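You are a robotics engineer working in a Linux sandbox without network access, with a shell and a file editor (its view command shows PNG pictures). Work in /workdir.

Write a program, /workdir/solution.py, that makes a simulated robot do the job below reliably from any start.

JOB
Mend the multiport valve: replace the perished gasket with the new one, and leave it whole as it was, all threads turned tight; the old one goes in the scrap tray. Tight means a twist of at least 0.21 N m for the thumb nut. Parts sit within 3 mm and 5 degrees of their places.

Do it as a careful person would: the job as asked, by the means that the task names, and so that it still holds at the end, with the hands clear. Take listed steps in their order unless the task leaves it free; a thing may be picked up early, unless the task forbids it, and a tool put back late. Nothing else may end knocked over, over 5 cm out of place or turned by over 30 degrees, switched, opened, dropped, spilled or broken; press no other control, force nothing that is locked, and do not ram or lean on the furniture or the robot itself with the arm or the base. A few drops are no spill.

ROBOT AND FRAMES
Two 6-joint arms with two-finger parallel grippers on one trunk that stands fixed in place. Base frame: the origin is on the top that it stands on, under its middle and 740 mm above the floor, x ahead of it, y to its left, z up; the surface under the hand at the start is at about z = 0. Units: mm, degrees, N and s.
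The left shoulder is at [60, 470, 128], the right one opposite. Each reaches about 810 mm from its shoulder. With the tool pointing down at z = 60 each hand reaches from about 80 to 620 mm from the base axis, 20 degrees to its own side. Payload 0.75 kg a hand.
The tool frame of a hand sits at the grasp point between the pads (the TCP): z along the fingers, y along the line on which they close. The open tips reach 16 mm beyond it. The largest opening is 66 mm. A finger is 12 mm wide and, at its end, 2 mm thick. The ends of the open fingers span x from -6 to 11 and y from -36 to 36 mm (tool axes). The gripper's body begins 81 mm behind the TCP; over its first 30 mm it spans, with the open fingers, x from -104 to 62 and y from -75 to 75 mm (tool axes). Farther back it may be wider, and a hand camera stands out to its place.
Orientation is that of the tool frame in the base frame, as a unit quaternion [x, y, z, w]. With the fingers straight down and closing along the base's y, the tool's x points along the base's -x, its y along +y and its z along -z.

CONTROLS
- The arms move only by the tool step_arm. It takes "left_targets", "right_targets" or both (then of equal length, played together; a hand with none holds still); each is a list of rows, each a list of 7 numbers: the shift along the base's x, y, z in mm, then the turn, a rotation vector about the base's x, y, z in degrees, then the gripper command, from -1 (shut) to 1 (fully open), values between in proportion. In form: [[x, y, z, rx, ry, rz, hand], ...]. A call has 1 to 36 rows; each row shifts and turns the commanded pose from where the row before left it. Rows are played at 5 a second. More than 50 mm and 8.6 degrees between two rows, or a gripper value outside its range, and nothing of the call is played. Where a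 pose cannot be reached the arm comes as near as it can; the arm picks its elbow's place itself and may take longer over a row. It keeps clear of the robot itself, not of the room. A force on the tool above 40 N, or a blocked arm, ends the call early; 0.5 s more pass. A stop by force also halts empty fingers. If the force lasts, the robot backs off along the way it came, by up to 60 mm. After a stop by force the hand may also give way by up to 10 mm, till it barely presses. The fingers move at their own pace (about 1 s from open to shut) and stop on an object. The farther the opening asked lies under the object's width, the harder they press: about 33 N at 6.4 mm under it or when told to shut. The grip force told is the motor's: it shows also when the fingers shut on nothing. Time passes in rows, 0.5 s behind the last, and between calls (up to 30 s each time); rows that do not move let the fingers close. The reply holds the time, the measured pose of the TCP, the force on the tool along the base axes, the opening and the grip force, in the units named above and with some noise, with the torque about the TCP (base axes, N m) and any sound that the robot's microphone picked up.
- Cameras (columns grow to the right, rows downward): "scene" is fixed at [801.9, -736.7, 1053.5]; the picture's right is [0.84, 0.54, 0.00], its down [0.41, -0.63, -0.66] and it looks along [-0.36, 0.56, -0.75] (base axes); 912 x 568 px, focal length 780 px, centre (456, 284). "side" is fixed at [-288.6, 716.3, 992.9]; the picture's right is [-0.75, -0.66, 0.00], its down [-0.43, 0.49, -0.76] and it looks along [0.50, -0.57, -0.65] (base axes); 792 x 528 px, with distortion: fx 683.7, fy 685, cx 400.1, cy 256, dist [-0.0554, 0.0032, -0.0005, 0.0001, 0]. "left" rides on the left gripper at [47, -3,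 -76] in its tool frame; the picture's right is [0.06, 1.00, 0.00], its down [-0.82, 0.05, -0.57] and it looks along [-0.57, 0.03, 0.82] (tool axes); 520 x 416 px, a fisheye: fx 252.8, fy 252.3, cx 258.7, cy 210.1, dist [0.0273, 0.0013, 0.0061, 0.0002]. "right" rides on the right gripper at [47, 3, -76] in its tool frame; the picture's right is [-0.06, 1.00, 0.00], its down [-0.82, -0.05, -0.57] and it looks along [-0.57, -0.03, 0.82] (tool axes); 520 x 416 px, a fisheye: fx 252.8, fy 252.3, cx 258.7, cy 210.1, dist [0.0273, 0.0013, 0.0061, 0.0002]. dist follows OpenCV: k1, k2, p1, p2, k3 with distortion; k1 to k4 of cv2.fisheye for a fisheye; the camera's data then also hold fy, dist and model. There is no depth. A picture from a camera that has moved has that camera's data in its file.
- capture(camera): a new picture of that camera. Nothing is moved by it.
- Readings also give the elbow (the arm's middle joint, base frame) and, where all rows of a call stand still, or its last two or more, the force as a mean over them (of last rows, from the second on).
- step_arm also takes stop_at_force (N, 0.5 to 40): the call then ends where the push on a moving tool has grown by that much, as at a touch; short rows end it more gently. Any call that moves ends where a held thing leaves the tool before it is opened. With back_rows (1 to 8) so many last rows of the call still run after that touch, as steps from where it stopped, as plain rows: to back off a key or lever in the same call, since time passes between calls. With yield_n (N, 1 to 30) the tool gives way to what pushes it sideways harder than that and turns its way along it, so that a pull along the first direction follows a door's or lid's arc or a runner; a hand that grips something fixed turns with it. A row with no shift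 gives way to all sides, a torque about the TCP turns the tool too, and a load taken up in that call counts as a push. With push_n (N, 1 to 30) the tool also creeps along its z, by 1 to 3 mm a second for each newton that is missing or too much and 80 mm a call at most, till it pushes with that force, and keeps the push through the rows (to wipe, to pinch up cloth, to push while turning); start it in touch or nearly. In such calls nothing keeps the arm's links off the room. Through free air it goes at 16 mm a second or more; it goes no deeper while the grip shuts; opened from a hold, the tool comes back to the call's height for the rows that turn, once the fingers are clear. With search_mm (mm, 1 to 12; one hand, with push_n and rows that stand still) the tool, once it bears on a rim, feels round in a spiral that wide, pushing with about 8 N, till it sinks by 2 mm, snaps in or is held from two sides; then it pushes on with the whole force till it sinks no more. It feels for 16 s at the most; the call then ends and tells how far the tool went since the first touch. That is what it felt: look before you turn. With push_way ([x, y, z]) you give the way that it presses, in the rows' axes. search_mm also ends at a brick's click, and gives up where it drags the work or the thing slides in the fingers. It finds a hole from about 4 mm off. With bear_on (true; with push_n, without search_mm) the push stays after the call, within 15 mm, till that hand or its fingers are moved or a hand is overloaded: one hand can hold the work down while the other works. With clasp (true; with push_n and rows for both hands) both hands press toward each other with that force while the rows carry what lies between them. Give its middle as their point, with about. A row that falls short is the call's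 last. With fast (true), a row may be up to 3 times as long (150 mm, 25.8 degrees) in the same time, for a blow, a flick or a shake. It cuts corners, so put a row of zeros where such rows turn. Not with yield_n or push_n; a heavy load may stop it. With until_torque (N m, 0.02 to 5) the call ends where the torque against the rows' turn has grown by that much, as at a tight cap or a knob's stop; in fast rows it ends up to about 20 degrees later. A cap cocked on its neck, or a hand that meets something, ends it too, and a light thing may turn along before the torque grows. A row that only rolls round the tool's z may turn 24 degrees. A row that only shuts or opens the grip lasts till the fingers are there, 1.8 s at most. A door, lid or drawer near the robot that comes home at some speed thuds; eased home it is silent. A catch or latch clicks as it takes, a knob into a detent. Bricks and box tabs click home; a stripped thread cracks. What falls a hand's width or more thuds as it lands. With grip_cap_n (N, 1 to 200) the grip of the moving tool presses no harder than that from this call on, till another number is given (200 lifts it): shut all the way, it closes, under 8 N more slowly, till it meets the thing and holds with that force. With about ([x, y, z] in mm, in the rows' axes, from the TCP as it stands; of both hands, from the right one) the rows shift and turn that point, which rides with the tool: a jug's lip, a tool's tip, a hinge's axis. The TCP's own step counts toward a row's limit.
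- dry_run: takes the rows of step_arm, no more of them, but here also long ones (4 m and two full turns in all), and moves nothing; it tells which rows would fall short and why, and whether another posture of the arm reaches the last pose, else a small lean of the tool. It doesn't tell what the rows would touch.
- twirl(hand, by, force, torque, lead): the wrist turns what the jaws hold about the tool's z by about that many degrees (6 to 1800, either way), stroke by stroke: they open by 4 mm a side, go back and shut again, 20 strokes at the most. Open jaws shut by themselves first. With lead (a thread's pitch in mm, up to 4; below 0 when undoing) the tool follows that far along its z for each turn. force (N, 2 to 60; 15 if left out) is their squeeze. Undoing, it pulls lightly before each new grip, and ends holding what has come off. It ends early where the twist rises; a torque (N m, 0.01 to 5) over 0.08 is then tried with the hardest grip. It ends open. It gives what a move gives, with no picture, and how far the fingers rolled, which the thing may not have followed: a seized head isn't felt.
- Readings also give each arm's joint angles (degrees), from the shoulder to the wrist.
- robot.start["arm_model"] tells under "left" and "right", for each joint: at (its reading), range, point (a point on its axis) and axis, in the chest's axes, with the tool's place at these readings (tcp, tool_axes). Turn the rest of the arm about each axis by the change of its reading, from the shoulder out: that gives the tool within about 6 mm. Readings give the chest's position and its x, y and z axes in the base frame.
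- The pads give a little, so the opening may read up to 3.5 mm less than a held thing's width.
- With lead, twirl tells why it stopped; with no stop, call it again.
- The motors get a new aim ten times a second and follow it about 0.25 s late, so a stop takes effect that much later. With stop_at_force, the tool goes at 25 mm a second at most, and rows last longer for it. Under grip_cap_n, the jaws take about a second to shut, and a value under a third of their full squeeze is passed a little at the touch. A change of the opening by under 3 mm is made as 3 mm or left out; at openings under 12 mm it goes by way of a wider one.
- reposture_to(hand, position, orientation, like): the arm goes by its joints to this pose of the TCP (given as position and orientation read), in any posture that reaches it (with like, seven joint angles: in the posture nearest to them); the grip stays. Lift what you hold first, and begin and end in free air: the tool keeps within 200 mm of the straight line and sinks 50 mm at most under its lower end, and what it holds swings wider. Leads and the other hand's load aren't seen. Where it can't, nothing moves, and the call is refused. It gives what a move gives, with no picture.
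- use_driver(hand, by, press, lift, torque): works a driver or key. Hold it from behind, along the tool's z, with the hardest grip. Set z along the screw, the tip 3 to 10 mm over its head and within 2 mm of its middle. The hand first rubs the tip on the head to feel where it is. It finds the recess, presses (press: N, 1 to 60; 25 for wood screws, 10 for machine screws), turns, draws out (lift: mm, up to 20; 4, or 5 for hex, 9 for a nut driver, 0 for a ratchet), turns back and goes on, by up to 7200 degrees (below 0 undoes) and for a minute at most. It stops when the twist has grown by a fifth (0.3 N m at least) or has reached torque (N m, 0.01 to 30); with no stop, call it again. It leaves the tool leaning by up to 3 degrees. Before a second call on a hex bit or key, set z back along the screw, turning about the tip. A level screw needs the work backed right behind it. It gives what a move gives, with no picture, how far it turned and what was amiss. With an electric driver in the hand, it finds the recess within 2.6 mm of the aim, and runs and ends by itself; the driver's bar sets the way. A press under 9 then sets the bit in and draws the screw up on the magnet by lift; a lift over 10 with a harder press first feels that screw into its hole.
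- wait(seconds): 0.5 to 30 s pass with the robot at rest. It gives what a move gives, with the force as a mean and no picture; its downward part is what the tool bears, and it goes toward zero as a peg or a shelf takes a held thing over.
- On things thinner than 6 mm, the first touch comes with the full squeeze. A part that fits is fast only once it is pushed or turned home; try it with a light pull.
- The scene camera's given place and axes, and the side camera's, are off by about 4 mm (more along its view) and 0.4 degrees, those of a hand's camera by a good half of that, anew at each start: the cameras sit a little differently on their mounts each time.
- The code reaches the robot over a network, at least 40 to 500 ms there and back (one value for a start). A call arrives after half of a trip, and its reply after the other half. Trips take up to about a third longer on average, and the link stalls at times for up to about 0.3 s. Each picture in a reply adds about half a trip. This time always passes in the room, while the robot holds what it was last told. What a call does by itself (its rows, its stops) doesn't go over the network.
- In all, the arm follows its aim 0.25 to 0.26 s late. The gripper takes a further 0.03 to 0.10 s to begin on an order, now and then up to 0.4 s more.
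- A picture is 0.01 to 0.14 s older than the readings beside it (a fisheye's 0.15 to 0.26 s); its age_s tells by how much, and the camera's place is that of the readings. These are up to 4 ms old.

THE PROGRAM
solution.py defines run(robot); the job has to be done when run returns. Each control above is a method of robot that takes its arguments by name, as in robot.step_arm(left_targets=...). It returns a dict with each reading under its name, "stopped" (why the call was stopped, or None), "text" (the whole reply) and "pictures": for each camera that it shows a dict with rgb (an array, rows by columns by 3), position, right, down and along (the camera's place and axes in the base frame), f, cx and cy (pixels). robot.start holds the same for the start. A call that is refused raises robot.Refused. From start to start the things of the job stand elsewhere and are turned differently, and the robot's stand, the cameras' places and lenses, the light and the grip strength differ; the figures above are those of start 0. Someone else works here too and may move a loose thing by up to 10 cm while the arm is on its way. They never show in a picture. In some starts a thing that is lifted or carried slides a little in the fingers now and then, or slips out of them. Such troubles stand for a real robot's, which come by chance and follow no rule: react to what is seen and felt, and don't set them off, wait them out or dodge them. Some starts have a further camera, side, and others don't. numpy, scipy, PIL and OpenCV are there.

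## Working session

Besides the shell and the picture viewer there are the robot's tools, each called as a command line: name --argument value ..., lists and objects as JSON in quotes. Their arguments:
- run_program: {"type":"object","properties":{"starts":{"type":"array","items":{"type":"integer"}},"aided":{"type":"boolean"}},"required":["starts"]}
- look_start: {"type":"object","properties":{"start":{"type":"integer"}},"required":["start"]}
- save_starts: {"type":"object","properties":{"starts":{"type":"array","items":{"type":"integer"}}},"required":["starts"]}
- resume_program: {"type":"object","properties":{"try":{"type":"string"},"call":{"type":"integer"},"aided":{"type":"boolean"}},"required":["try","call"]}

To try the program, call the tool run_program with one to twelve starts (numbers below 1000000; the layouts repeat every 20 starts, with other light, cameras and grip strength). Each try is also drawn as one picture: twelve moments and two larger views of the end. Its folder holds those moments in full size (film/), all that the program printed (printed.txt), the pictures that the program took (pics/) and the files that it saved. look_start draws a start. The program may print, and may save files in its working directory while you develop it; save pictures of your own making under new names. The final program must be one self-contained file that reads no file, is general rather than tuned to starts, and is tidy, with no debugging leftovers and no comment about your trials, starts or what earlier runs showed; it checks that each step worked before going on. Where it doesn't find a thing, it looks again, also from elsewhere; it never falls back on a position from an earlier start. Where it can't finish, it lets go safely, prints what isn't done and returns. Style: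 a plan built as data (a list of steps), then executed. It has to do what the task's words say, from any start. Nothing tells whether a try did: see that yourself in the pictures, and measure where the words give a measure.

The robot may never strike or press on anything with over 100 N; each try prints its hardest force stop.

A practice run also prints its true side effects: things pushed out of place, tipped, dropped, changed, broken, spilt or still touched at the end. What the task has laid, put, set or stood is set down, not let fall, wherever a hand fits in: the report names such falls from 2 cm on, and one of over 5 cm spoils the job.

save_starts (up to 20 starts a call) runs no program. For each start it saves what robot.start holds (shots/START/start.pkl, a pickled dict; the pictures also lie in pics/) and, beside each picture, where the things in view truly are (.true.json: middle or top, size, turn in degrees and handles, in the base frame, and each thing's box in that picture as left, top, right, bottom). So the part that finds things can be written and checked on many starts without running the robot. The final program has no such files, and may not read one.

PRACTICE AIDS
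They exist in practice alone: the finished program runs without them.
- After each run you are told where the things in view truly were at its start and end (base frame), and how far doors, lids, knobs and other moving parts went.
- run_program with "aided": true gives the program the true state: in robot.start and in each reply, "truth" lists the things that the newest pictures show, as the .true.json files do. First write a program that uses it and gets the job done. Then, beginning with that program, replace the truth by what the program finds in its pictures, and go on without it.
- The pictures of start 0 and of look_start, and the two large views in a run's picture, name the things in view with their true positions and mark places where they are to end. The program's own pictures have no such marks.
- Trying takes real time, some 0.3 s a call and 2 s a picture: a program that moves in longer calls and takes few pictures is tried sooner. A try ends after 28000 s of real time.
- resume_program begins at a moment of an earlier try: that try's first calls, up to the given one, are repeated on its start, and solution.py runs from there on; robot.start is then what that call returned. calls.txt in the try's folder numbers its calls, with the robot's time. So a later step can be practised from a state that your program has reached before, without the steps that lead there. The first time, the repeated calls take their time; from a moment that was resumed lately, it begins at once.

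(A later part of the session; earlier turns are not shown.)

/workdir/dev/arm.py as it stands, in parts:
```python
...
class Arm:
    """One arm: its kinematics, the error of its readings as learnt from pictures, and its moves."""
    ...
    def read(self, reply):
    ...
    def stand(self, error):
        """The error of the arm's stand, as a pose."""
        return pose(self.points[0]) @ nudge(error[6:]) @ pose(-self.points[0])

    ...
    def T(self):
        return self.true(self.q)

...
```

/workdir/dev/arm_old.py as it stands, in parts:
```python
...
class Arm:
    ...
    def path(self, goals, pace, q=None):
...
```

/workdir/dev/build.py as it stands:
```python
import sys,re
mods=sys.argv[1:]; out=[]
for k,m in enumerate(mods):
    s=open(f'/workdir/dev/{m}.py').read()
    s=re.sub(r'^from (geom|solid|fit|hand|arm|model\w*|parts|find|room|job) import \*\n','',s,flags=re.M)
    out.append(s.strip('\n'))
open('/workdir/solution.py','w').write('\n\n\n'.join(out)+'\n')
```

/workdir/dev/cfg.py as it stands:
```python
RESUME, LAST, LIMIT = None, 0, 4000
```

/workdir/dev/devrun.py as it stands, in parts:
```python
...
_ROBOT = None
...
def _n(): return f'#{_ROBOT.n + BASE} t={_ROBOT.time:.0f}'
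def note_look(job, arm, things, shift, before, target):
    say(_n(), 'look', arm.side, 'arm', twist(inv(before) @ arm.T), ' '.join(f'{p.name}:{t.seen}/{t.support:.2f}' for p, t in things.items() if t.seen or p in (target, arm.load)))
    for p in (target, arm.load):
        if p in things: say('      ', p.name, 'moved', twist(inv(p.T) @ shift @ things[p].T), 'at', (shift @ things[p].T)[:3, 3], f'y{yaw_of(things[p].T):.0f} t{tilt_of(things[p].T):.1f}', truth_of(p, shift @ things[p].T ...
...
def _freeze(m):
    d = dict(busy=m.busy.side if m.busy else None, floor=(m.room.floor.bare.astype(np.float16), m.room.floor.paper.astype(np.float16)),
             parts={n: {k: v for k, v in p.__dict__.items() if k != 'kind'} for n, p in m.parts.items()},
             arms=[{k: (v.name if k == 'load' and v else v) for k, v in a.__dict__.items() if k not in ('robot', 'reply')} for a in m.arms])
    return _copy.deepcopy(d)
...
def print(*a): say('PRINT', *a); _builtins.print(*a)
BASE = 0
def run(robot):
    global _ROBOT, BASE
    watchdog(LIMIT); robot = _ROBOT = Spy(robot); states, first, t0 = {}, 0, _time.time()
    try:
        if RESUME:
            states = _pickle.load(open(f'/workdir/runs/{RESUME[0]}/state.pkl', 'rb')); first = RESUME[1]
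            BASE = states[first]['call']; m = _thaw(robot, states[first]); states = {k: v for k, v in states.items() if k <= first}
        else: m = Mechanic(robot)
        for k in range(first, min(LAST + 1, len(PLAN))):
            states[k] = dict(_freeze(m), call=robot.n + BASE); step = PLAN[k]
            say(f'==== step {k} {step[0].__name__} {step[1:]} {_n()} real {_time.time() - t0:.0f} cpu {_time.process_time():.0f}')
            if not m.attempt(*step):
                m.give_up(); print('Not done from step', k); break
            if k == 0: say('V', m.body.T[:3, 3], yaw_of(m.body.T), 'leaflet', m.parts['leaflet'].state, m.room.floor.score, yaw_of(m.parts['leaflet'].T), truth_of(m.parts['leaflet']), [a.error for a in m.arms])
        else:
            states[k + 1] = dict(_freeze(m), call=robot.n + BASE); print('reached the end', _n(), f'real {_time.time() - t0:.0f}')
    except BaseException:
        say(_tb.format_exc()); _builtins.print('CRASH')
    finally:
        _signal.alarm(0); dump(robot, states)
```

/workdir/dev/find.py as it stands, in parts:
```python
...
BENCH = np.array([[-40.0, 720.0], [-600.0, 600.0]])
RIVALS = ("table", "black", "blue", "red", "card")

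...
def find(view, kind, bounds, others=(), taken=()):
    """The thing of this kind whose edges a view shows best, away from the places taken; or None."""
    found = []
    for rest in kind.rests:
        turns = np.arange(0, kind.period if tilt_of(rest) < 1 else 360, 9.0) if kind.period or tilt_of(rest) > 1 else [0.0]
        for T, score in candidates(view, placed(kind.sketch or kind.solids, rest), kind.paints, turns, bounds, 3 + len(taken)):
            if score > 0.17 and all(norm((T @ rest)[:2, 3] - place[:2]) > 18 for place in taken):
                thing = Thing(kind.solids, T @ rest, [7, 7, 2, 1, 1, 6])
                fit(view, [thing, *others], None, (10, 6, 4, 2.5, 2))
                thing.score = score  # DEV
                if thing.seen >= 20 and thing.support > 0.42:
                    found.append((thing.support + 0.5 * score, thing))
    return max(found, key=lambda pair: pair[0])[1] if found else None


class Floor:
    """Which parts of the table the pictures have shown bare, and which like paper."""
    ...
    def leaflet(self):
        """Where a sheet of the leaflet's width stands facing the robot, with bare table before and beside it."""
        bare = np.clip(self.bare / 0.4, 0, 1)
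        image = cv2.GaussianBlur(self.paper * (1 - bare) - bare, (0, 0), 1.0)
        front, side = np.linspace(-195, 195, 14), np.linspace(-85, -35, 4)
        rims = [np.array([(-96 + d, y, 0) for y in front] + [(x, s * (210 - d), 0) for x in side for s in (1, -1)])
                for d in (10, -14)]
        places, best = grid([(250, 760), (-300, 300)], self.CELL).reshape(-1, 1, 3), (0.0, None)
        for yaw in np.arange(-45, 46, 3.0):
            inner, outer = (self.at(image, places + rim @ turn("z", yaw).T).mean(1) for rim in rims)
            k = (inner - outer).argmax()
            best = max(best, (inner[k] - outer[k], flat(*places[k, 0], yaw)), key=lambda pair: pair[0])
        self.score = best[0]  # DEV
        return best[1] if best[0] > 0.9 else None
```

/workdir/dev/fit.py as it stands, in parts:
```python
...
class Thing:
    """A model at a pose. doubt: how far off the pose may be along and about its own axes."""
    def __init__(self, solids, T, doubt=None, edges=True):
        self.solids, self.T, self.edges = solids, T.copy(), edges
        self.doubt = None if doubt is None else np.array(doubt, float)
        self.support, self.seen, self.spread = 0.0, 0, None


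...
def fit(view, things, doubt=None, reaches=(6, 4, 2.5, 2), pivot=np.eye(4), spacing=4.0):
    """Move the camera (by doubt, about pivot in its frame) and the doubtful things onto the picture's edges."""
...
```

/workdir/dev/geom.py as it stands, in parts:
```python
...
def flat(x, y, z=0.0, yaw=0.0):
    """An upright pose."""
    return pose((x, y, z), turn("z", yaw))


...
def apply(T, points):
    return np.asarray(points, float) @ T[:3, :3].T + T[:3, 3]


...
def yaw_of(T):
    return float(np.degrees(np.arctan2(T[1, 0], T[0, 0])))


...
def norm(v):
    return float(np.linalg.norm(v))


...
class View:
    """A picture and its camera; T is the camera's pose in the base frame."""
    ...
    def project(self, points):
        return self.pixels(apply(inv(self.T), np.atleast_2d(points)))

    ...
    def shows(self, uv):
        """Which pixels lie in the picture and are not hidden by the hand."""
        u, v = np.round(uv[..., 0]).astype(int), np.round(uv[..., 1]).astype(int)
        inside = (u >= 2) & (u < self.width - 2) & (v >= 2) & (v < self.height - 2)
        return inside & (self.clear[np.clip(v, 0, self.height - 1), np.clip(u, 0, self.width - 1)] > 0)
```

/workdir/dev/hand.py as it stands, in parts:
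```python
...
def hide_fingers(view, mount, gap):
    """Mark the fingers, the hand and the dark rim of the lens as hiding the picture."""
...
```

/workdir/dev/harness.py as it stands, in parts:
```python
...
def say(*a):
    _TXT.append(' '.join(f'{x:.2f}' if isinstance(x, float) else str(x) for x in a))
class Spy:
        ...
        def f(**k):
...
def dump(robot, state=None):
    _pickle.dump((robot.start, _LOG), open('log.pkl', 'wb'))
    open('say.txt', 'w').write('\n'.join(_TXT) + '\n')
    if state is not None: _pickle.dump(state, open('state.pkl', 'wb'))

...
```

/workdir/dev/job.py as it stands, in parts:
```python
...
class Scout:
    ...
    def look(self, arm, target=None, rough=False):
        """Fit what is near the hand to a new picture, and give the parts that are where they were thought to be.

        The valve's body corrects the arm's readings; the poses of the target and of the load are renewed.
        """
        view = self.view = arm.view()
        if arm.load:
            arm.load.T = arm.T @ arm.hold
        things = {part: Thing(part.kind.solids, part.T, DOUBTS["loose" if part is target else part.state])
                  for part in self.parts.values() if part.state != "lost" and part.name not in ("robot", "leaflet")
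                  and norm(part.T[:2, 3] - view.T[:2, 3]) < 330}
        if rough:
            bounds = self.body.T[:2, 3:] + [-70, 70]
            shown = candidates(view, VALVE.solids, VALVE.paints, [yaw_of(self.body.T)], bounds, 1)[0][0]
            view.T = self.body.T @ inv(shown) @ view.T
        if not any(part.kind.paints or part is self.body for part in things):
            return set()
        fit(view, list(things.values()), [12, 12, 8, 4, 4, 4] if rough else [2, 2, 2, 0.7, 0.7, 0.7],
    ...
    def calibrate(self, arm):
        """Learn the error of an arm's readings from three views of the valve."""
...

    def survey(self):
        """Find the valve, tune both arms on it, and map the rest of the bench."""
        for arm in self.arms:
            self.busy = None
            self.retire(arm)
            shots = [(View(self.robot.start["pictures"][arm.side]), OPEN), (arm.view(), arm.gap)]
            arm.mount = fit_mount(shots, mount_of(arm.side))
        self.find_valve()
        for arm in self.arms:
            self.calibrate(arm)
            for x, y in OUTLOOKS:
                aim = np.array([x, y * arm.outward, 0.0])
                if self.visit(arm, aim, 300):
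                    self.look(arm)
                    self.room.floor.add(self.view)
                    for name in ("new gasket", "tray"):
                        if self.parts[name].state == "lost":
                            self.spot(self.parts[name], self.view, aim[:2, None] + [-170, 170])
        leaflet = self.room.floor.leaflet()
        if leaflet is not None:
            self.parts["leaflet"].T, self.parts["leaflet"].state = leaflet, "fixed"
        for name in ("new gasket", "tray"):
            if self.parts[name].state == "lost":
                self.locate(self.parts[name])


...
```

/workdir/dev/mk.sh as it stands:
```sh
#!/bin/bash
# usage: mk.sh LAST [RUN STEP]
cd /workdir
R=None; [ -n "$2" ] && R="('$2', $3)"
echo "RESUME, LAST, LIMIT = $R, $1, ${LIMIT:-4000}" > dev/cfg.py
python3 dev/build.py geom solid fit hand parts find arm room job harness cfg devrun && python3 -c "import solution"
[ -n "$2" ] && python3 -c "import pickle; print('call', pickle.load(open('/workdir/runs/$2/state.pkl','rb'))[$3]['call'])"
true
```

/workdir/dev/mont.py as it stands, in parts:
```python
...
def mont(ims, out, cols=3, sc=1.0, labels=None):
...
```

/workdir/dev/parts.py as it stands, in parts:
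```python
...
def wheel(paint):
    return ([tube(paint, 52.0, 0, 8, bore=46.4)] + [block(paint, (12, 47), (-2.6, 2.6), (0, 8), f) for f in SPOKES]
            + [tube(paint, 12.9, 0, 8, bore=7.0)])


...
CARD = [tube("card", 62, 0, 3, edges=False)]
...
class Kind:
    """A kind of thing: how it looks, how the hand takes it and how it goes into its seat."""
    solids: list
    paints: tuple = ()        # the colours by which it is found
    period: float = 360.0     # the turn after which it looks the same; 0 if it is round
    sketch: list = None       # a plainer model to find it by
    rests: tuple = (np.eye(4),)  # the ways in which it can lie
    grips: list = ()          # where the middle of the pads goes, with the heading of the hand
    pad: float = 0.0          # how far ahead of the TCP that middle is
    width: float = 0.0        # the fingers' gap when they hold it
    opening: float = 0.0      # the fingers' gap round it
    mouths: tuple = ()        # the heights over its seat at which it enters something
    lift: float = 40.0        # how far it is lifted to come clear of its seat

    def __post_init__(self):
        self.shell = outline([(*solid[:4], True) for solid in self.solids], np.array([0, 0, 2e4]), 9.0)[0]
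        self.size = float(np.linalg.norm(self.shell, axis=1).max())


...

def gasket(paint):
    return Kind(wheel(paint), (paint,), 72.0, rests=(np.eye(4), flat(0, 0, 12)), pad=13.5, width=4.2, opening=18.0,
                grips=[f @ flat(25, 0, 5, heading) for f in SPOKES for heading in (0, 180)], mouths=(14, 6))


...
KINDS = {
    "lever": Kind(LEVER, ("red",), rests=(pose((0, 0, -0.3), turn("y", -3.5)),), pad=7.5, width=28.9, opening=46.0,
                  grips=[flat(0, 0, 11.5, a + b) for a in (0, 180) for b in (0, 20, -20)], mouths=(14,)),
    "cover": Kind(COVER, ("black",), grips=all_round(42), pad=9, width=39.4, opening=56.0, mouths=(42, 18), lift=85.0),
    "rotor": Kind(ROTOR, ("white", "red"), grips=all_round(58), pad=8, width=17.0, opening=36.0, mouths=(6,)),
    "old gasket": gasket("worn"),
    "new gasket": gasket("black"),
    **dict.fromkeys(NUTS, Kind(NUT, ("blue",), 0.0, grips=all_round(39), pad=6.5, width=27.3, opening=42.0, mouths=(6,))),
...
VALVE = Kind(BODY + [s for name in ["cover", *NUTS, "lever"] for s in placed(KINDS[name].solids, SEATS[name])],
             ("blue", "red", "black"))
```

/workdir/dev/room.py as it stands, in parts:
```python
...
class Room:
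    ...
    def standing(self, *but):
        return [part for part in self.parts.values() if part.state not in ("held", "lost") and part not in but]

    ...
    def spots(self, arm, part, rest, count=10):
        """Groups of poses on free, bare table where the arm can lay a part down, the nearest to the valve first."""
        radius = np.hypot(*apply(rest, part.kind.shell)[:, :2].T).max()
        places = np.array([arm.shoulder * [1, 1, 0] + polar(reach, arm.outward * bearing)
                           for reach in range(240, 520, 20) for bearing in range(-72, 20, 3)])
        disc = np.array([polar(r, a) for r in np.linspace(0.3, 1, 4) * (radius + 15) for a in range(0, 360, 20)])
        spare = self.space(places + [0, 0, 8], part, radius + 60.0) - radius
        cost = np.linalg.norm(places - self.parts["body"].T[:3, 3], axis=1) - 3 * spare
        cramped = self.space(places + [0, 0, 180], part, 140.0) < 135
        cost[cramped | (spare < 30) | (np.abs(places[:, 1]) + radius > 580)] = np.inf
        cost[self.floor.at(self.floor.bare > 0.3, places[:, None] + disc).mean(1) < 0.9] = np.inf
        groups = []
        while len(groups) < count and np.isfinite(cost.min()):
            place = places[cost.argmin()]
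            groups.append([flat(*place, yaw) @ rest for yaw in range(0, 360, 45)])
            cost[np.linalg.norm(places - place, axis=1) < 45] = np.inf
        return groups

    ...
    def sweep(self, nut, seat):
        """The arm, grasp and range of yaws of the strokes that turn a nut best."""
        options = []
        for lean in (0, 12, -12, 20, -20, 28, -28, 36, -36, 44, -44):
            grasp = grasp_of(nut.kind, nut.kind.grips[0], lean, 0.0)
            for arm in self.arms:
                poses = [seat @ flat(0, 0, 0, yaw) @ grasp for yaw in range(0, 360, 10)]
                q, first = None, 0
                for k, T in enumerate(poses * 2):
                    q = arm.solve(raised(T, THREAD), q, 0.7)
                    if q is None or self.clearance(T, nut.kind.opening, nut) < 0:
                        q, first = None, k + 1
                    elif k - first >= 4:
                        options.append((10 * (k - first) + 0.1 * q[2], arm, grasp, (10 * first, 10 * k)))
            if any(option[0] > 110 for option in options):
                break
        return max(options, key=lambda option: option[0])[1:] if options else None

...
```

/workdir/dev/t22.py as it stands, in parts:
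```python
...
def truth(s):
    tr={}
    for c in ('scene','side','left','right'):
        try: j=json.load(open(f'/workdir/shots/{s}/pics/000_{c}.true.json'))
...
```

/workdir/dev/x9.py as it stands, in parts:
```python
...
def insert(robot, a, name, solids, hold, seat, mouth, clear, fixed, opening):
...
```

View /workdir/pics/v.png

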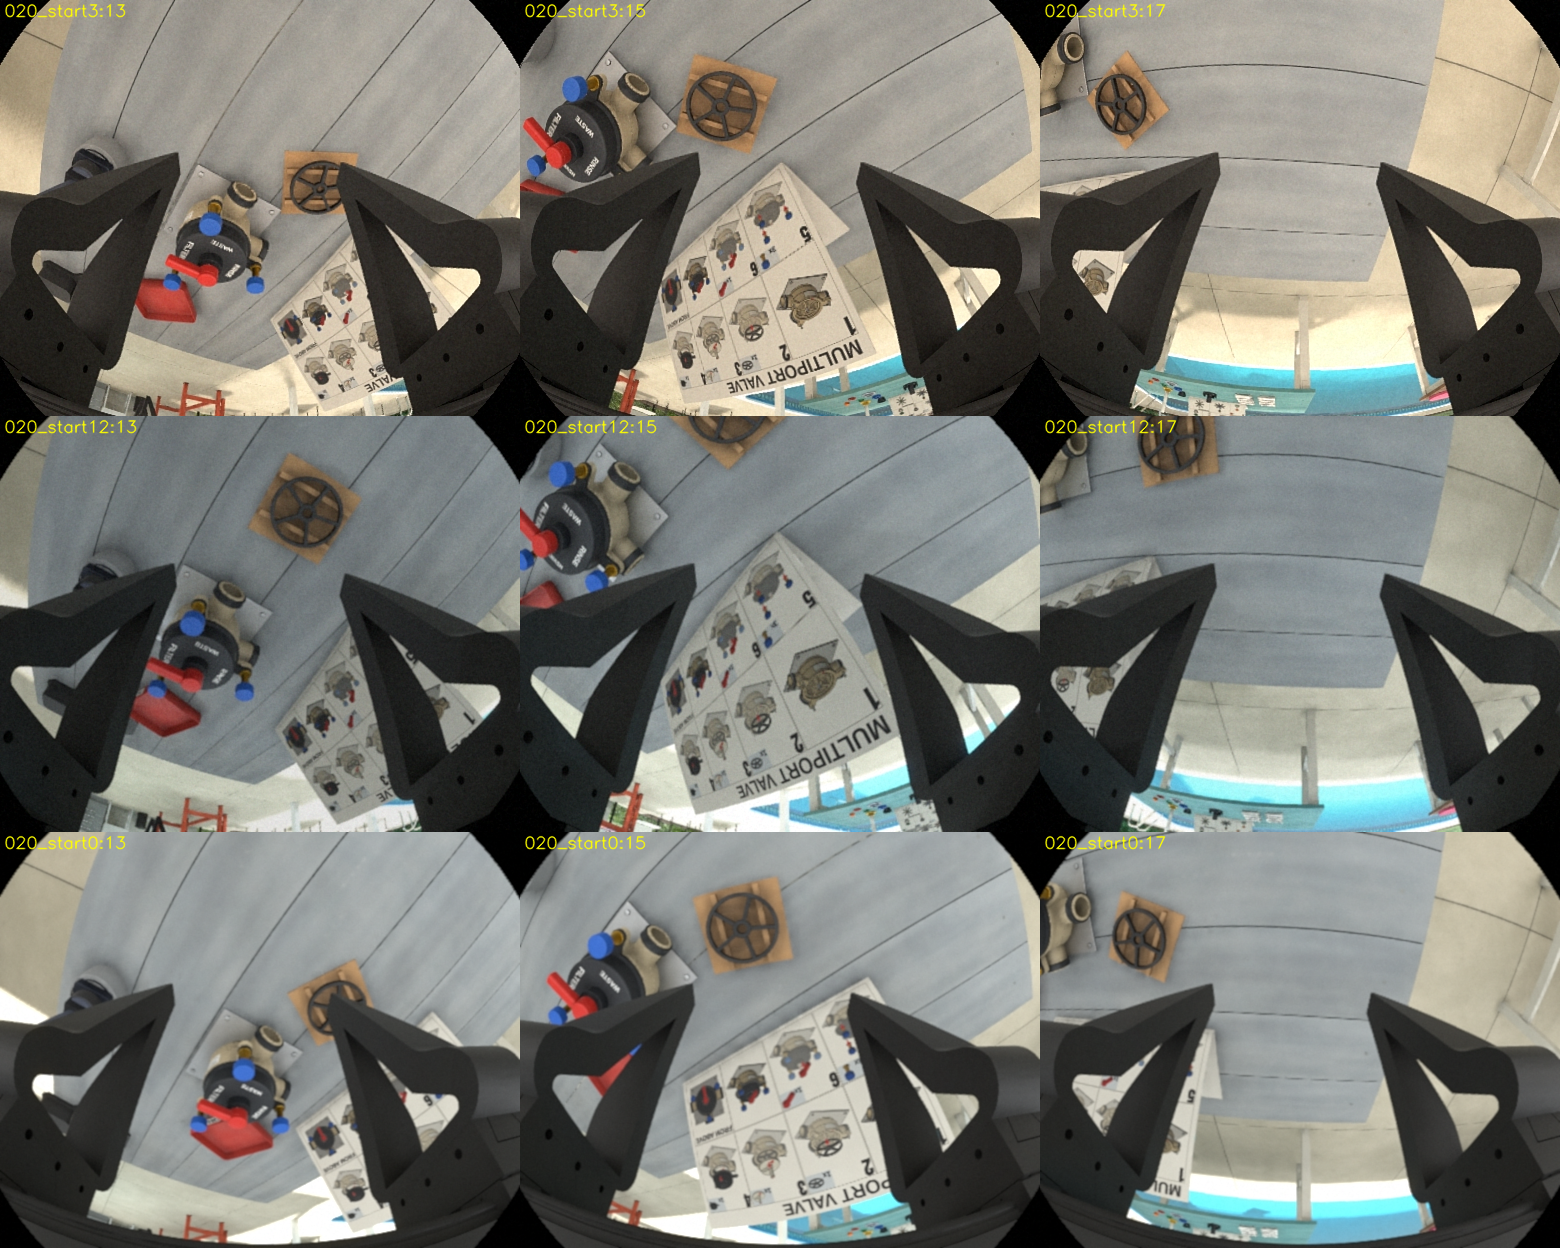

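```bash
cd /workdir/dev; python3 - <<'EOF'
p='/workdir/dev/parts.py'; s=open(p).read()
s=s.replace('''    rests: tuple = (np.eye(4),)  # the ways in which it can lie
''','''    rests: tuple = (np.eye(4),)  # the ways in which it can lie on the table
    packing: list = None      # what it comes on, 12 mm over the table
''').replace('''def gasket(paint):
    return Kind(wheel(paint), (paint,), 72.0, rests=(np.eye(4), flat(0, 0, 12)), pad''','''def gasket(paint, packing=None):
    return Kind(wheel(paint), (paint,), 72.0, packing=packing, pad''').replace('gasket("black")','gasket("black", CARD)')
open(p,'w').write(s)
p='/workdir/dev/find.py'; s=open(p).read()
s=s.replace('''    for rest in kind.rests:
''','''    for rest, ground in [(rest, None) for rest in kind.rests] + [(flat(0, 0, 12), kind.packing)] * bool(kind.packing):
''').replace('''                fit(view, [thing, *others], None, (10, 6, 4, 2.5, 2))
''','''                fit(view, [thing, *others] + [Thing(ground, T, None, False)] * bool(ground), None, (10, 6, 4, 2.5, 2))
''').replace('''                thing.score = score  # DEV
''','''                thing.score = score  # DEV
                TRIED.append(thing)  # DEV
''').replace('''RIVALS =''','''TRIED = []  # DEV
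RIVALS =''')
open(p,'w').write(s)
p='/workdir/dev/devrun.py'; s=open(p).read()
s=s.replace('''        _signal.alarm(0); dump(robot, states)''','''        _signal.alarm(0); states['end'] = dict(_freeze(m), call=robot.n + BASE); states['views'] = _VIEWS; dump(robot, states)''')
s=s.replace('''def note_look(job, arm, things, shift, before, target):
''','''_VIEWS = {}
def note_view(job, arm):
    _VIEWS[_ROBOT.n + BASE] = dict(side=arm.side, T=arm.T, mount=arm.mount, gap=arm.gap, load=arm.load.name if arm.load else None, parts={n: (p.T.copy(), p.state) for n, p in job.parts.items()})
def note_look(job, arm, things, shift, before, target):
''')
open(p,'w').write(s)
p='/workdir/dev/job.py'; s=open(p).read()
s=s.replace('''            arm.load.T = arm.T @ arm.hold
        things''','''            arm.load.T = arm.T @ arm.hold
        note_view(self, arm)  # DEV
        things''')
s=s.replace('''        for arm in self.arms:
            self.calibrate(arm)
            for x, y''','''        for arm in self.arms:
            self.calibrate(arm)
            if arm is self.arms[0]:
                self.recentre(arm)
            for x, y''').replace('''    def survey(self):''','''    def recentre(self, arm):
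        """Put down to the first sight of the valve what an arm has taken for the shift of its stand."""
        for part in self.room.standing(self.parts["robot"]):
            part.T = flat(*-arm.error[6:8]) @ part.T
        arm.error[6:8] = 0

    def survey(self):''')
open(p,'w').write(s)
EOF
cat > offl.py <<'EOF'
from t22 import *
from room import *
import re
np.set_printoptions(suppress=True, precision=1, linewidth=200)
def load(run):
    st,log=pickle.load(open(f'/workdir/runs/{run}/log.pkl','rb')); states=pickle.load(open(f'/workdir/runs/{run}/state.pkl','rb'))
    base=int(re.search(r'#(\d+)',open(f'/workdir/runs/{run}/say.txt').read()).group(1))
    return st,{i+1+base:l for i,l in enumerate(log)},states
def view_at(log,states,c):
    d=states['views'][c]; v=View(log[c][2]['pictures'][d['side']]); v.T=d['T']@d['mount']; hide_fingers(v,d['mount'],d['gap']); return v,d
def old_views(run):
    st,log,states=load(run); S=states[1]; arms={}
    for ad in S['arms']:
        a=Arm.__new__(Arm); a.__dict__.update(ad); arms[a.side]=a
    out={}
    for c,(n,k,r) in log.items():
        if 'left_position' in r:
            for a in arms.values(): a.read(r)
        elif k['camera'] in arms:
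            a=arms[k['camera']]; v=View(r['pictures'][a.side]); v.T=a.T@a.mount; hide_fingers(v,a.mount,a.gap); out[c]=v
    return out,S
EOF
cat > t30.py <<'EOF'
from offl import *
for run in ('020_start3','020_start0','020_start1'):
    vs,S=old_views(run); G=S['parts']['new gasket']['T']; V=S['parts']['body']['T']; print(run,G[:3,3])
    for c,v in list(vs.items())[2:22]:
        uv=v.project(G[:3,3]); 
        if not v.shows(uv)[0]: continue
        TRIED.clear(); t=time.time(); th=find(v,KINDS['new gasket'],G[:2,3:]+[-170,170],[Thing(VALVE.solids,V,None,False)])
        print(c,uv[0],f'{time.time()-t:.1f}s',[(f'{norm(t.T[:2,3]-G[:2,3]):.0f} z{t.T[2,3]:.0f} s{t.score:.2f} {t.seen} {t.support:.2f}') for t in TRIED])
EOF
python3 t30.py
```

```text
020_start3 [349.9 160.6   9.8]
7 [284.6 238.9] 0.5s ['7 z3 s0.42 120 0.61', '159 z-0 s0.17 4 0.09', '3 z10 s0.38 182 0.90', '163 z12 s0.17 4 0.09']
9 [326.9 207.9] 0.4s ['9 z2 s0.37 104 0.66', '155 z-0 s0.20 3 0.07', '2 z11 s0.35 135 0.87', '154 z12 s0.19 3 0.05']
13 [318.6 187. ] 0.3s ['6 z1 s0.32 97 0.65', '1 z11 s0.29 118 0.77']
15 [201.1 105.6] 0.3s ['3 z2 s0.43 78 0.40', '1 z10 s0.38 163 0.88']
17 [ 81.  103.5] 0.3s ['8 z1 s0.43 131 0.69', '1 z10 s0.39 153 0.82']
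20 [407.2  93.3] 0.3s ['7 z2 s0.47 110 0.54', '3 z10 s0.44 167 0.82']
22 [401.6 132. ] 0.4s ['7 z2 s0.48 145 0.66', '2 z9 s0.44 196 0.90']
24 [103.3 139.5] 0.4s ['7 z3 s0.56 166 0.68', '3 z9 s0.50 207 0.82']
26 [288.7 285.4] 0.5s ['15 z-0 s0.22 32 0.74', '136 z0 s0.22 0 0.00', '141 z0 s0.17 0 0.00', '1 z12 s0.21 49 0.77', '146 z12 s0.21 0 0.00', '151 z12 s0.18 0 0.00']
32 [384.2 346. ] 0.4s ['12 z1 s0.28 93 0.83', '137 z0 s0.18 0 0.00', '2 z11 s0.28 106 0.92']
45 [326.7 211.9] 0.4s ['8 z2 s0.36 115 0.67', '1 z10 s0.35 135 0.80']
47 [194.9 112.6] 0.4s ['3 z3 s0.55 83 0.36', '0 z9 s0.47 183 0.83']
020_start0 [358.9 195.4   2.6]
7 [132.4  72.5] 0.5s ['7 z2 s0.44 121 0.62', '164 z-0 s0.19 1 0.04', '2 z10 s0.39 164 0.84', '162 z12 s0.18 4 0.13']
9 [314.7 250.7] 0.4s ['7 z2 s0.45 117 0.59', '160 z-0 s0.17 6 0.19', '1 z10 s0.40 145 0.74']
15 [222.2  95.6] 0.4s ['0 z3 s0.34 92 0.46', '1 z9 s0.30 164 0.84']
17 [100.9 105.8] 0.4s ['6 z1 s0.36 137 0.74', '1 z10 s0.32 145 0.77']
20 [119.7  78.7] 0.4s ['6 z2 s0.53 120 0.61', '2 z9 s0.50 158 0.78']
22 [407.2  67.8] 0.4s ['7 z3 s0.53 141 0.62', '3 z9 s0.48 192 0.84']
24 [115.2 168.6] 0.3s ['8 z1 s0.31 80 0.65', '1 z10 s0.31 99 0.82']
26 [293.5 290.6] 0.3s ['157 z0 s0.21 0 0.00', '81 z0 s0.18 0 0.00', '167 z12 s0.21 1 0.10', '140 z12 s0.17 0 0.00']
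020_start1 [209.1 273.7  11.8]
11 [443.4 144.3] 0.5s ['10 z3 s0.53 156 0.67', '197 z-0 s0.18 8 0.20', '4 z10 s0.53 187 0.79', '197 z12 s0.18 6 0.12']
13 [295.5  81. ] 0.4s ['4 z1 s0.41 36 0.18', '2 z10 s0.37 164 0.81']
17 [134.4   4.3] 0.3s ['6 z0 s0.28 48 0.46', '0 z11 s0.25 77 0.75']
20 [400.5  49. ] 0.4s ['11 z2 s0.41 110 0.55', '4 z11 s0.38 144 0.72']
22 [439.3 118.1] 0.5s ['10 z2 s0.44 115 0.55', '198 z0 s0.20 10 0.23', '3 z11 s0.45 160 0.70', '200 z12 s0.18 6 0.15']
26 [355.9 288. ] 0.4s ['24 z-0 s0.18 41 0.55', '6 z12 s0.18 41 0.51']
28 [485.6 198. ] 0.2s ['165 z12 s0.17 0 0.00']
35 [421.4 156.1] 0.4s ['10 z2 s0.43 129 0.68', '3 z11 s0.45 158 0.82']
45 [302.8  90.5] 0.4s ['5 z0 s0.53 48 0.19', '2 z10 s0.47 193 0.75']
```

```bash
cd /workdir; sed -i 's/return best\[1\] if best\[0\] > 0.9 else None/return best[1] if best[0] > 0.6 else None/' dev/find.py; python3 - <<'EOF'
import sys; sys.path.insert(0,'dev')
from offl import *
ims=[]
for run in ('020_start3','020_start0','020_start1'):
    S=load(run)[2][1]; b,p=(x.astype(np.float32) for x in S['floor'])
    im=(np.stack([b>0.3,b,p],-1)*255).astype(np.uint8); im=cv2.resize(im,None,fx=2.5,fy=2.5,interpolation=cv2.INTER_NEAREST)
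    T=S['parts']['leaflet']['T']; P=apply(T,[(-96,-210,0),(-96,210,0),(96,210,0),(96,-210,0)])[:,:2]
    cv2.polylines(im,[((P-Floor.BOUNDS[:,0])/2).astype(np.int32)],True,(255,255,255),1); ims.append(im)
mont(ims,'/workdir/pics/v.png',3)
EOF
dev/mk.sh 99
```

```text
(no output)
```

View /workdir/pics/v.png

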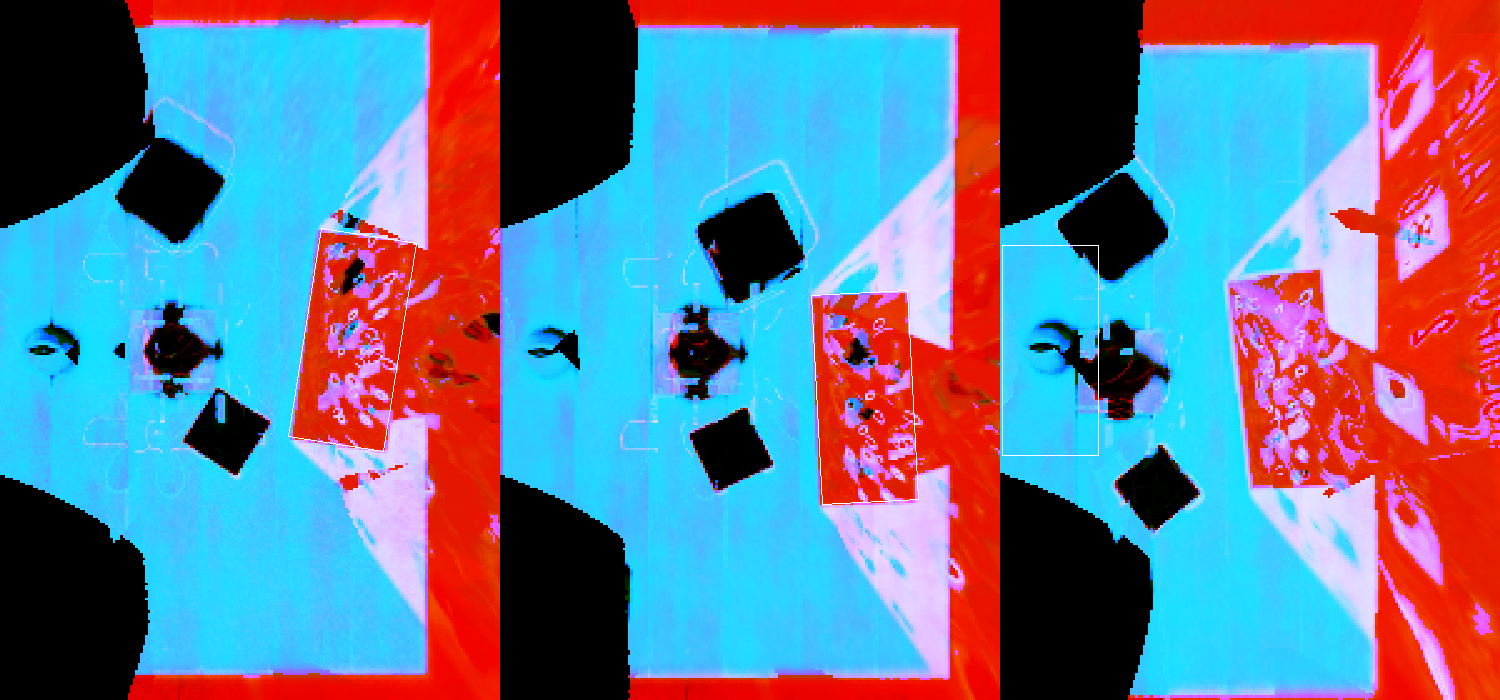

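```bash
cd /workdir; python3 - <<'EOF'
p='/workdir/dev/find.py'; s=open(p).read()
s=s.replace('''        bare = np.clip(self.bare / 0.4, 0, 1)
        image = cv2.GaussianBlur(self.paper * (1 - bare) - bare, (0, 0), 1.0)
''','''        image = cv2.GaussianBlur(self.paper * (1 - self.bare) - self.bare, (0, 0), 1.0)
''').replace("best[0] > 0.6 else None","best[0] > 0.45 else None")
open(p,'w').write(s)
p='/workdir/dev/room.py'; s=open(p).read()
s=s.replace("self.floor.bare > 0.3","self.floor.bare > 0.45")
open(p,'w').write(s)
import sys; sys.path.insert(0,'dev')
from offl import *
for s in (3,0,1):
    S=load(f'020_start{s}')[2][1]; f=Floor(); f.bare,f.paper=(x.astype(np.float32) for x in S['floor'])
    T=f.leaflet(); print(f.score,T[:2,3],yaw_of(T),truth(s)['leaflet'][:2,3],yaw_of(truth(s)['leaflet']), np.percentile(f.bare[20:80,70:110],[2,10,50]))
EOF
dev/mk.sh 99
```

```text
1.2202667 [605. -20.] 6.000000000000001 [596. -19.] 7.0 [0.  0.  0.8]
1.25452 [625.  95.] -3.0000000000000004 [622.  90.] -3.0000000000000004 [0.7 0.7 0.8]
1.0537554 [475.  60.] -6.000000000000001 [465.  65.] -6.000000000000001 [0.8 0.8 0.8]
```

run_program --starts '[3,1,0,12]' --aided true

```text
start 3: the program ran to its end; ended at 35 s after 17 calls; force stops 0; side effects: none; picture: runs/021_start3/film.png
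truly, at the start (base frame, mm): new gasket middle [348.0, 163.0, 16.0], turned -47.0 degrees; valve cover middle [258.0, 0.0, 100.0], turned -90.0 degrees; thumb nut middle [324.0, 0.0, 104.0], turned -90.0 degrees; thumb nut middle [205.0, 76.0, 104.0], turned -90.0 degrees; thumb nut middle [205.0, -76.0, 104.0], turned -90.0 degrees; selector lever middle [214.0, 0.0, 139.0], turned -90.0 degrees; valve scrap top [236.0, -319.0, 4.0], turned -56.0 degrees; packing card middle [348.0, 163.0, 6.0], turned -57.0 degrees; scrap tray middle [236.0, -319.0, 16.0], turned -56.0 degrees; leaflet middle [596.0, -19.0, 133.0], turned -83.0 degrees
truly, at the end (base frame, mm): new gasket middle [348.0, 163.0, 16.0], turned -47.0 degrees; valve cover middle [258.0, 0.0, 100.0], turned -90.0 degrees; thumb nut middle [324.0, 0.0, 104.0], turned -90.0 degrees; thumb nut middle [205.0, 76.0, 104.0], turned -90.0 degrees; thumb nut middle [205.0, -76.0, 104.0], turned -90.0 degrees; selector lever middle [214.0, 0.0, 139.0], turned -90.0 degrees; valve scrap top [236.0, -319.0, 4.0], turned -56.0 degrees; scrap tray middle [236.0, -319.0, 16.0], turned -56.0 degrees; packing card middle [348.0, 163.0, 6.0], turned -57.0 degrees
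CRASH

start 1: the program ran to its end; ended at 24 s after 15 calls; force stops 0; side effects: none; picture: runs/021_start1/film.png
truly, at the start (base frame, mm): new gasket middle [211.0, 283.0, 16.0], turned -119.0 degrees; valve cover middle [158.0, 50.0, 100.0], turned -90.0 degrees; thumb nut middle [224.0, 50.0, 104.0], turned -90.0 degrees; thumb nut middle [105.0, 126.0, 104.0], turned -90.0 degrees; thumb nut middle [105.0, -26.0, 104.0], turned -90.0 degrees; selector lever middle [114.0, 50.0, 139.0], turned -90.0 degrees; valve scrap top [129.0, -236.0, 4.0], turned -128.0 degrees; packing card middle [211.0, 283.0, 6.0], turned -129.0 degrees; leaflet middle [465.0, 65.0, 133.0], turned -96.0 degrees; scrap tray middle [129.0, -236.0, 16.0], turned -128.0 degrees
truly, at the end (base frame, mm): new gasket middle [211.0, 283.0, 16.0], turned -119.0 degrees; valve cover middle [158.0, 50.0, 100.0], turned -90.0 degrees; thumb nut middle [224.0, 50.0, 104.0], turned -90.0 degrees; thumb nut middle [105.0, 126.0, 104.0], turned -90.0 degrees; thumb nut middle [105.0, -26.0, 104.0], turned -90.0 degrees; selector lever middle [114.0, 50.0, 139.0], turned -90.0 degrees; valve scrap top [129.0, -236.0, 4.0], turned -128.0 degrees; leaflet middle [465.0, 65.0, 133.0], turned -96.0 degrees; packing card middle [211.0, 283.0, 6.0], turned -129.0 degrees; scrap tray middle [129.0, -236.0, 16.0], turned -128.0 degrees
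CRASH

start 0: the program ran to its end; ended at 44 s after 17 calls; force stops 0; side effects: none; picture: runs/021_start0/film.png
truly, at the start (base frame, mm): new gasket middle [360.0, 193.0, 16.0], turned -106.0 degrees; valve cover middle [308.0, 0.0, 100.0], turned -90.0 degrees; thumb nut middle [374.0, 0.0, 104.0], turned -90.0 degrees; thumb nut middle [255.0, 76.0, 104.0], turned -90.0 degrees; thumb nut middle [254.0, -76.0, 104.0], turned -90.0 degrees; selector lever middle [264.0, 0.0, 139.0], turned -90.0 degrees; valve scrap top [392.0, -216.0, 4.0], turned -117.0 degrees; packing card middle [360.0, 193.0, 6.0], turned -116.0 degrees; scrap tray middle [392.0, -216.0, 16.0], turned -117.0 degrees; leaflet middle [622.0, 90.0, 133.0], turned -93.0 degrees
truly, at the end (base frame, mm): new gasket middle [360.0, 193.0, 16.0], turned -106.0 degrees; valve cover middle [308.0, 0.0, 100.0], turned -90.0 degrees; thumb nut middle [374.0, 0.0, 104.0], turned -90.0 degrees; thumb nut middle [255.0, 76.0, 104.0], turned -90.0 degrees; thumb nut middle [254.0, -76.0, 104.0], turned -90.0 degrees; selector lever middle [264.0, 0.0, 139.0], turned -90.0 degrees; valve scrap top [392.0, -216.0, 4.0], turned -117.0 degrees; scrap tray middle [392.0, -216.0, 16.0], turned -117.0 degrees; packing card middle [360.0, 193.0, 6.0], turned -116.0 degrees
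CRASH

start 12: the program ran to its end; ended at 31 s after 15 calls; force stops 0; side effects: none; picture: runs/021_start12/film.png
truly, at the start (base frame, mm): new gasket middle [218.0, 253.0, 16.0], turned -75.0 degrees; valve cover middle [208.0, 0.0, 100.0], turned -90.0 degrees; thumb nut middle [274.0, 0.0, 104.0], turned -90.0 degrees; thumb nut middle [155.0, 76.0, 104.0], turned -90.0 degrees; thumb nut middle [154.0, -76.0, 104.0], turned -90.0 degrees; selector lever middle [164.0, 0.0, 139.0], turned -90.0 degrees; valve scrap top [198.0, -307.0, 4.0], turned -113.0 degrees; packing card middle [218.0, 253.0, 6.0], turned -85.0 degrees; scrap tray middle [198.0, -307.0, 16.0], turned -113.0 degrees; leaflet middle [538.0, 10.0, 133.0], turned -77.0 degrees
truly, at the end (base frame, mm): new gasket middle [218.0, 253.0, 16.0], turned -75.0 degrees; valve cover middle [208.0, 0.0, 100.0], turned -90.0 degrees; thumb nut middle [274.0, 0.0, 104.0], turned -90.0 degrees; thumb nut middle [155.0, 76.0, 104.0], turned -90.0 degrees; thumb nut middle [154.0, -76.0, 104.0], turned -90.0 degrees; selector lever middle [164.0, 0.0, 139.0], turned -90.0 degrees; valve scrap top [198.0, -307.0, 4.0], turned -113.0 degrees; scrap tray middle [198.0, -307.0, 16.0], turned -113.0 degrees; packing card middle [218.0, 253.0, 6.0], turned -85.0 degrees; leaflet middle [538.0, 10.0, 133.0], turned -77.0 degrees
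CRASH
```

```bash
cd /workdir; tail -14 runs/021_start3/say.txt | cut -c1-250
```

```text
        ^^^^^^^^^^^^^^^^^^^^^^^^^^^^^^^^^^^^^^^^^^^^^^^^^^^^^^^^^^^^^^^^^^^^^^
  File "solution.py", line 396, in fit
    edges = Edges(view, things, spacing)
  File "solution.py", line 302, in __init__
    p, t = outline(placed(thing.solids, thing.T), eye, spacing * away / view.focal[0])
           ~~~~~~~^^^^^^^^^^^^^^^^^^^^^^^^^^^^^^^^^^^^^^^^^^^^^^^^^^^^^^^^^^^^^^^^^^^^
  File "solution.py", line 245, in outline
    return np.vstack(points), np.vstack(tangents)
           ~~~~~~~~~^^^^^^^^
    return _nx.concatenate(arrs, 0, dtype=dtype, casting=casting)
           ~~~~~~~~~~~~~~~^^^^^^^^^^^^^^^^^^^^^^^^^^^^^^^^^^^^^^^
ValueError: need at least one array to concatenate
```

```bash
cd /workdir; sed -i 's/self.solids, self.T, self.edges = solids, T.copy(), edges$/self.solids, self.T, self.edges = solids, T.copy(), edges and any(solid[4] for solid in solids)/' dev/fit.py; dev/mk.sh 99
```

```text
(no output)
```

run_program --starts '[3,1,0,12]' --aided true

```text
start 3: the program ran to its end; ended at 98 s after 51 calls; force stops 0; side effects: valve lever is still touched; picture: runs/022_start3/film.png
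truly, at the start (base frame, mm): new gasket middle [348.0, 163.0, 16.0], turned -47.0 degrees; valve cover middle [258.0, 0.0, 100.0], turned -90.0 degrees; thumb nut middle [324.0, 0.0, 104.0], turned -90.0 degrees; thumb nut middle [205.0, 76.0, 104.0], turned -90.0 degrees; thumb nut middle [205.0, -76.0, 104.0], turned -90.0 degrees; selector lever middle [214.0, 0.0, 139.0], turned -90.0 degrees; valve scrap top [236.0, -319.0, 4.0], turned -56.0 degrees; packing card middle [348.0, 163.0, 6.0], turned -57.0 degrees; scrap tray middle [236.0, -319.0, 16.0], turned -56.0 degrees; leaflet middle [596.0, -19.0, 133.0], turned -83.0 degrees
truly, at the end (base frame, mm): new gasket middle [348.0, 163.0, 16.0], turned -47.0 degrees; valve rotor middle [240.0, -1.0, 110.0], turned -90.0 degrees; valve cover middle [258.0, 0.0, 100.0], turned -90.0 degrees; thumb nut middle [324.0, 0.0, 104.0], turned -90.0 degrees; thumb nut middle [205.0, 76.0, 104.0], turned -90.0 degrees; thumb nut middle [205.0, -76.0, 104.0], turned -90.0 degrees; selector lever middle [258.0, -486.0, 255.0], turned -109.0 degrees; valve scrap top [236.0, -319.0, 4.0], turned -56.0 degrees; scrap tray middle [236.0, -319.0, 16.0], turned -56.0 degrees; packing card middle [348.0, 163.0, 6.0], turned -57.0 degrees
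park lever: the lever cannot be taken to its place as it is held
park lever: the lever cannot be taken to its place as it is held
park lever: the lever cannot be taken to its place as it is held
park lever: the lever cannot be taken to its place as it is held
park lever: the lever cannot be taken to its place as it is held
park lever: the lever cannot be taken to its place as it is held
park lever: the lever cannot be taken to its place as it is held
park lever: the lever cannot be taken to its place as it is held
park lever: the lever cannot be taken to its place as it is held
park lever: the lever cannot be taken to its place as it is held
Not done from step 1

start 1: the program ran to its end; ended at 799 s after 330 calls; force stops 19, the hardest at 50 N; side effects: valve body is still touched; picture: runs/022_start1/film.png
truly, at the start (base frame, mm): new gasket middle [211.0, 283.0, 16.0], turned -119.0 degrees; valve cover middle [158.0, 50.0, 100.0], turned -90.0 degrees; thumb nut middle [224.0, 50.0, 104.0], turned -90.0 degrees; thumb nut middle [105.0, 126.0, 104.0], turned -90.0 degrees; thumb nut middle [105.0, -26.0, 104.0], turned -90.0 degrees; selector lever middle [114.0, 50.0, 139.0], turned -90.0 degrees; valve scrap top [129.0, -236.0, 4.0], turned -128.0 degrees; packing card middle [211.0, 283.0, 6.0], turned -129.0 degrees; leaflet middle [465.0, 65.0, 133.0], turned -96.0 degrees; scrap tray middle [129.0, -236.0, 16.0], turned -128.0 degrees
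truly, at the end (base frame, mm): new gasket middle [211.0, 283.0, 16.0], turned -119.0 degrees; valve rotor middle [297.0, 525.0, 33.0], turned -45.0 degrees; valve cover middle [551.0, 437.0, 25.0], turned -41.0 degrees; thumb nut middle [301.0, 178.0, 23.0], turned 95.0 degrees; thumb nut middle [322.0, 117.0, 23.0], turned -37.0 degrees; thumb nut middle [243.0, -110.0, 23.0], turned 117.0 degrees; selector lever middle [329.0, 411.0, 9.0], turned -90.0 degrees; perished gasket middle [140.0, 51.0, 73.0], turned -89.0 degrees; valve scrap top [129.0, -236.0, 4.0], turned -128.0 degrees; packing card middle [211.0, 283.0, 6.0], turned -129.0 degrees; leaflet middle [465.0, 65.0, 133.0], turned -96.0 degrees; scrap tray middle [129.0, -236.0, 16.0], turned -128.0 degrees
pose is now the measured one
recover : stopped in row 6 (right hand): the force on the tool passed its limit at 40 N (the readings are from after the stop); the commanded pose is now the measured one
recover : stopped in row 6 (right hand): the force on the tool passed its limit at 40 N (the readings are from after the stop); the commanded pose is now the measured one
recover : stopped in row 6 (right hand): the force on the tool passed its limit at 40 N (the readings are from after the stop); the commanded pose is now the measured one
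recover : stopped in row 8 (right hand): the force on the tool passed its limit at 40 N (the readings are from after the stop); the commanded pose is now the measured one
park old gasket: stopped in row 6 (right hand): the force on the tool passed its limit at 40 N (the readings are from after the stop); the commanded pose is now the measured one
park old gasket: stopped in row 8 (right hand): the force on the tool passed its limit at 40 N (the readings are from after the stop); the commanded pose is now the measured one
park old gasket: stopped in row 8 (right hand): the force on the tool passed its limit at 40 N (the readings are from after the stop); the commanded pose is now the measured one
park old gasket: stopped in row 5 (right hand): the force on the tool passed its limit at 40 N (the readings are from after the stop); the commanded pose is now the measured one
park old gasket: stopped in row 5 (right hand): the force on the tool passed its limit at 40 N (the readings are from after the stop); the commanded pose is now the measured one
clear_hands : stopped in row 7 (right hand): the force on the tool passed its limit at 40 N (the readings are from after the stop); the commanded pose is now the measured one
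clear_hands : stopped in row 7 (right hand): the force on the tool passed its limit at 40 N (the readings are from after the stop); the commanded pose is now the measured one
clear_hands : stopped in row 5 (right hand): the force on the tool passed its limit at 40 N (the readings are from after the stop); the commanded pose is now the measured one
clear_hands : stopped in row 7 (right hand): the force on the tool passed its limit at 45 N (the readings are from after the stop); the commanded pose is now the measured one
clear_hands : stopped in row 8 (right hand): the force on the tool passed its limit at 44 N (the readings are from after the stop); the commanded pose is now the measured one
Not done from step 10

start 0: the program ran to its end; ended at 935 s after 347 calls; force stops 0; side effects: none; picture: runs/022_start0/film.png
truly, at the start (base frame, mm): new gasket middle [360.0, 193.0, 16.0], turned -106.0 degrees; valve cover middle [308.0, 0.0, 100.0], turned -90.0 degrees; thumb nut middle [374.0, 0.0, 104.0], turned -90.0 degrees; thumb nut middle [255.0, 76.0, 104.0], turned -90.0 degrees; thumb nut middle [254.0, -76.0, 104.0], turned -90.0 degrees; selector lever middle [264.0, 0.0, 139.0], turned -90.0 degrees; valve scrap top [392.0, -216.0, 4.0], turned -117.0 degrees; packing card middle [360.0, 193.0, 6.0], turned -116.0 degrees; scrap tray middle [392.0, -216.0, 16.0], turned -117.0 degrees; leaflet middle [622.0, 90.0, 133.0], turned -93.0 degrees
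truly, at the end (base frame, mm): new gasket middle [360.0, 193.0, 16.0], turned -106.0 degrees; valve rotor middle [290.0, 0.0, 110.0], turned -90.0 degrees; valve cover middle [308.0, 1.0, 100.0], turned -90.0 degrees; thumb nut middle [246.0, 261.0, 23.0], turned -94.0 degrees; thumb nut middle [242.0, 185.0, 23.0], turned 41.0 degrees; thumb nut middle [241.0, -185.0, 23.0], turned 54.0 degrees; selector lever middle [154.0, 231.0, 9.0], turned -137.0 degrees; valve scrap top [392.0, -216.0, 4.0], turned -117.0 degrees; scrap tray middle [392.0, -216.0, 16.0], turned -117.0 degrees; packing card middle [360.0, 193.0, 6.0], turned -116.0 degrees
park nut 1: nut 1 is still on its thread
park cover: stopped in row 6 (left hand): the held thing left the tool; the commanded pose is now the measured one
park cover: the cover is not to be found
park cover: the cover is not to be found
park cover: the cover is not to be found
park cover: the cover is not to be found
Not done from step 8

start 12: the program ran to its end; ended at 1839 s after 736 calls; force stops 0; side effects: none; picture: runs/022_start12/film.png
truly, at the start (base frame, mm): new gasket middle [218.0, 253.0, 16.0], turned -75.0 degrees; valve cover middle [208.0, 0.0, 100.0], turned -90.0 degrees; thumb nut middle [274.0, 0.0, 104.0], turned -90.0 degrees; thumb nut middle [155.0, 76.0, 104.0], turned -90.0 degrees; thumb nut middle [154.0, -76.0, 104.0], turned -90.0 degrees; selector lever middle [164.0, 0.0, 139.0], turned -90.0 degrees; valve scrap top [198.0, -307.0, 4.0], turned -113.0 degrees; packing card middle [218.0, 253.0, 6.0], turned -85.0 degrees; scrap tray middle [198.0, -307.0, 16.0], turned -113.0 degrees; leaflet middle [538.0, 10.0, 133.0], turned -77.0 degrees
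truly, at the end (base frame, mm): new gasket middle [190.0, 0.0, 73.0], turned -18.0 degrees; valve rotor middle [190.0, -1.0, 110.0], turned -89.0 degrees; valve cover middle [208.0, -1.0, 100.0], turned -90.0 degrees; thumb nut middle [274.0, 0.0, 104.0], turned 14.0 degrees; thumb nut middle [155.0, 76.0, 104.0], turned 60.0 degrees; thumb nut middle [154.0, -76.0, 104.0], turned 3.0 degrees; selector lever middle [164.0, -1.0, 139.0], turned -90.0 degrees; perished gasket middle [197.0, -308.0, 8.0], turned -106.0 degrees; valve scrap top [199.0, -306.0, 4.0], turned -113.0 degrees; scrap tray middle [199.0, -306.0, 16.0], turned -113.0 degrees; packing card middle [219.0, 253.0, 6.0], turned -85.0 degrees
park nut 3: the nut 3 is not seen in the fingers
fit_in new gasket: the new gasket is not seen in the fingers
fit_in nut 3: the nut 3 is not seen in the fingers
fit_in lever: the lever does not sit in its place
fit_in lever: the lever does not sit in its place
fit_in lever: the lever does not sit in its place
fit_in lever: the lever does not sit in its place
fit_in lever: the lever does not sit in its place
Not done from step 21
```

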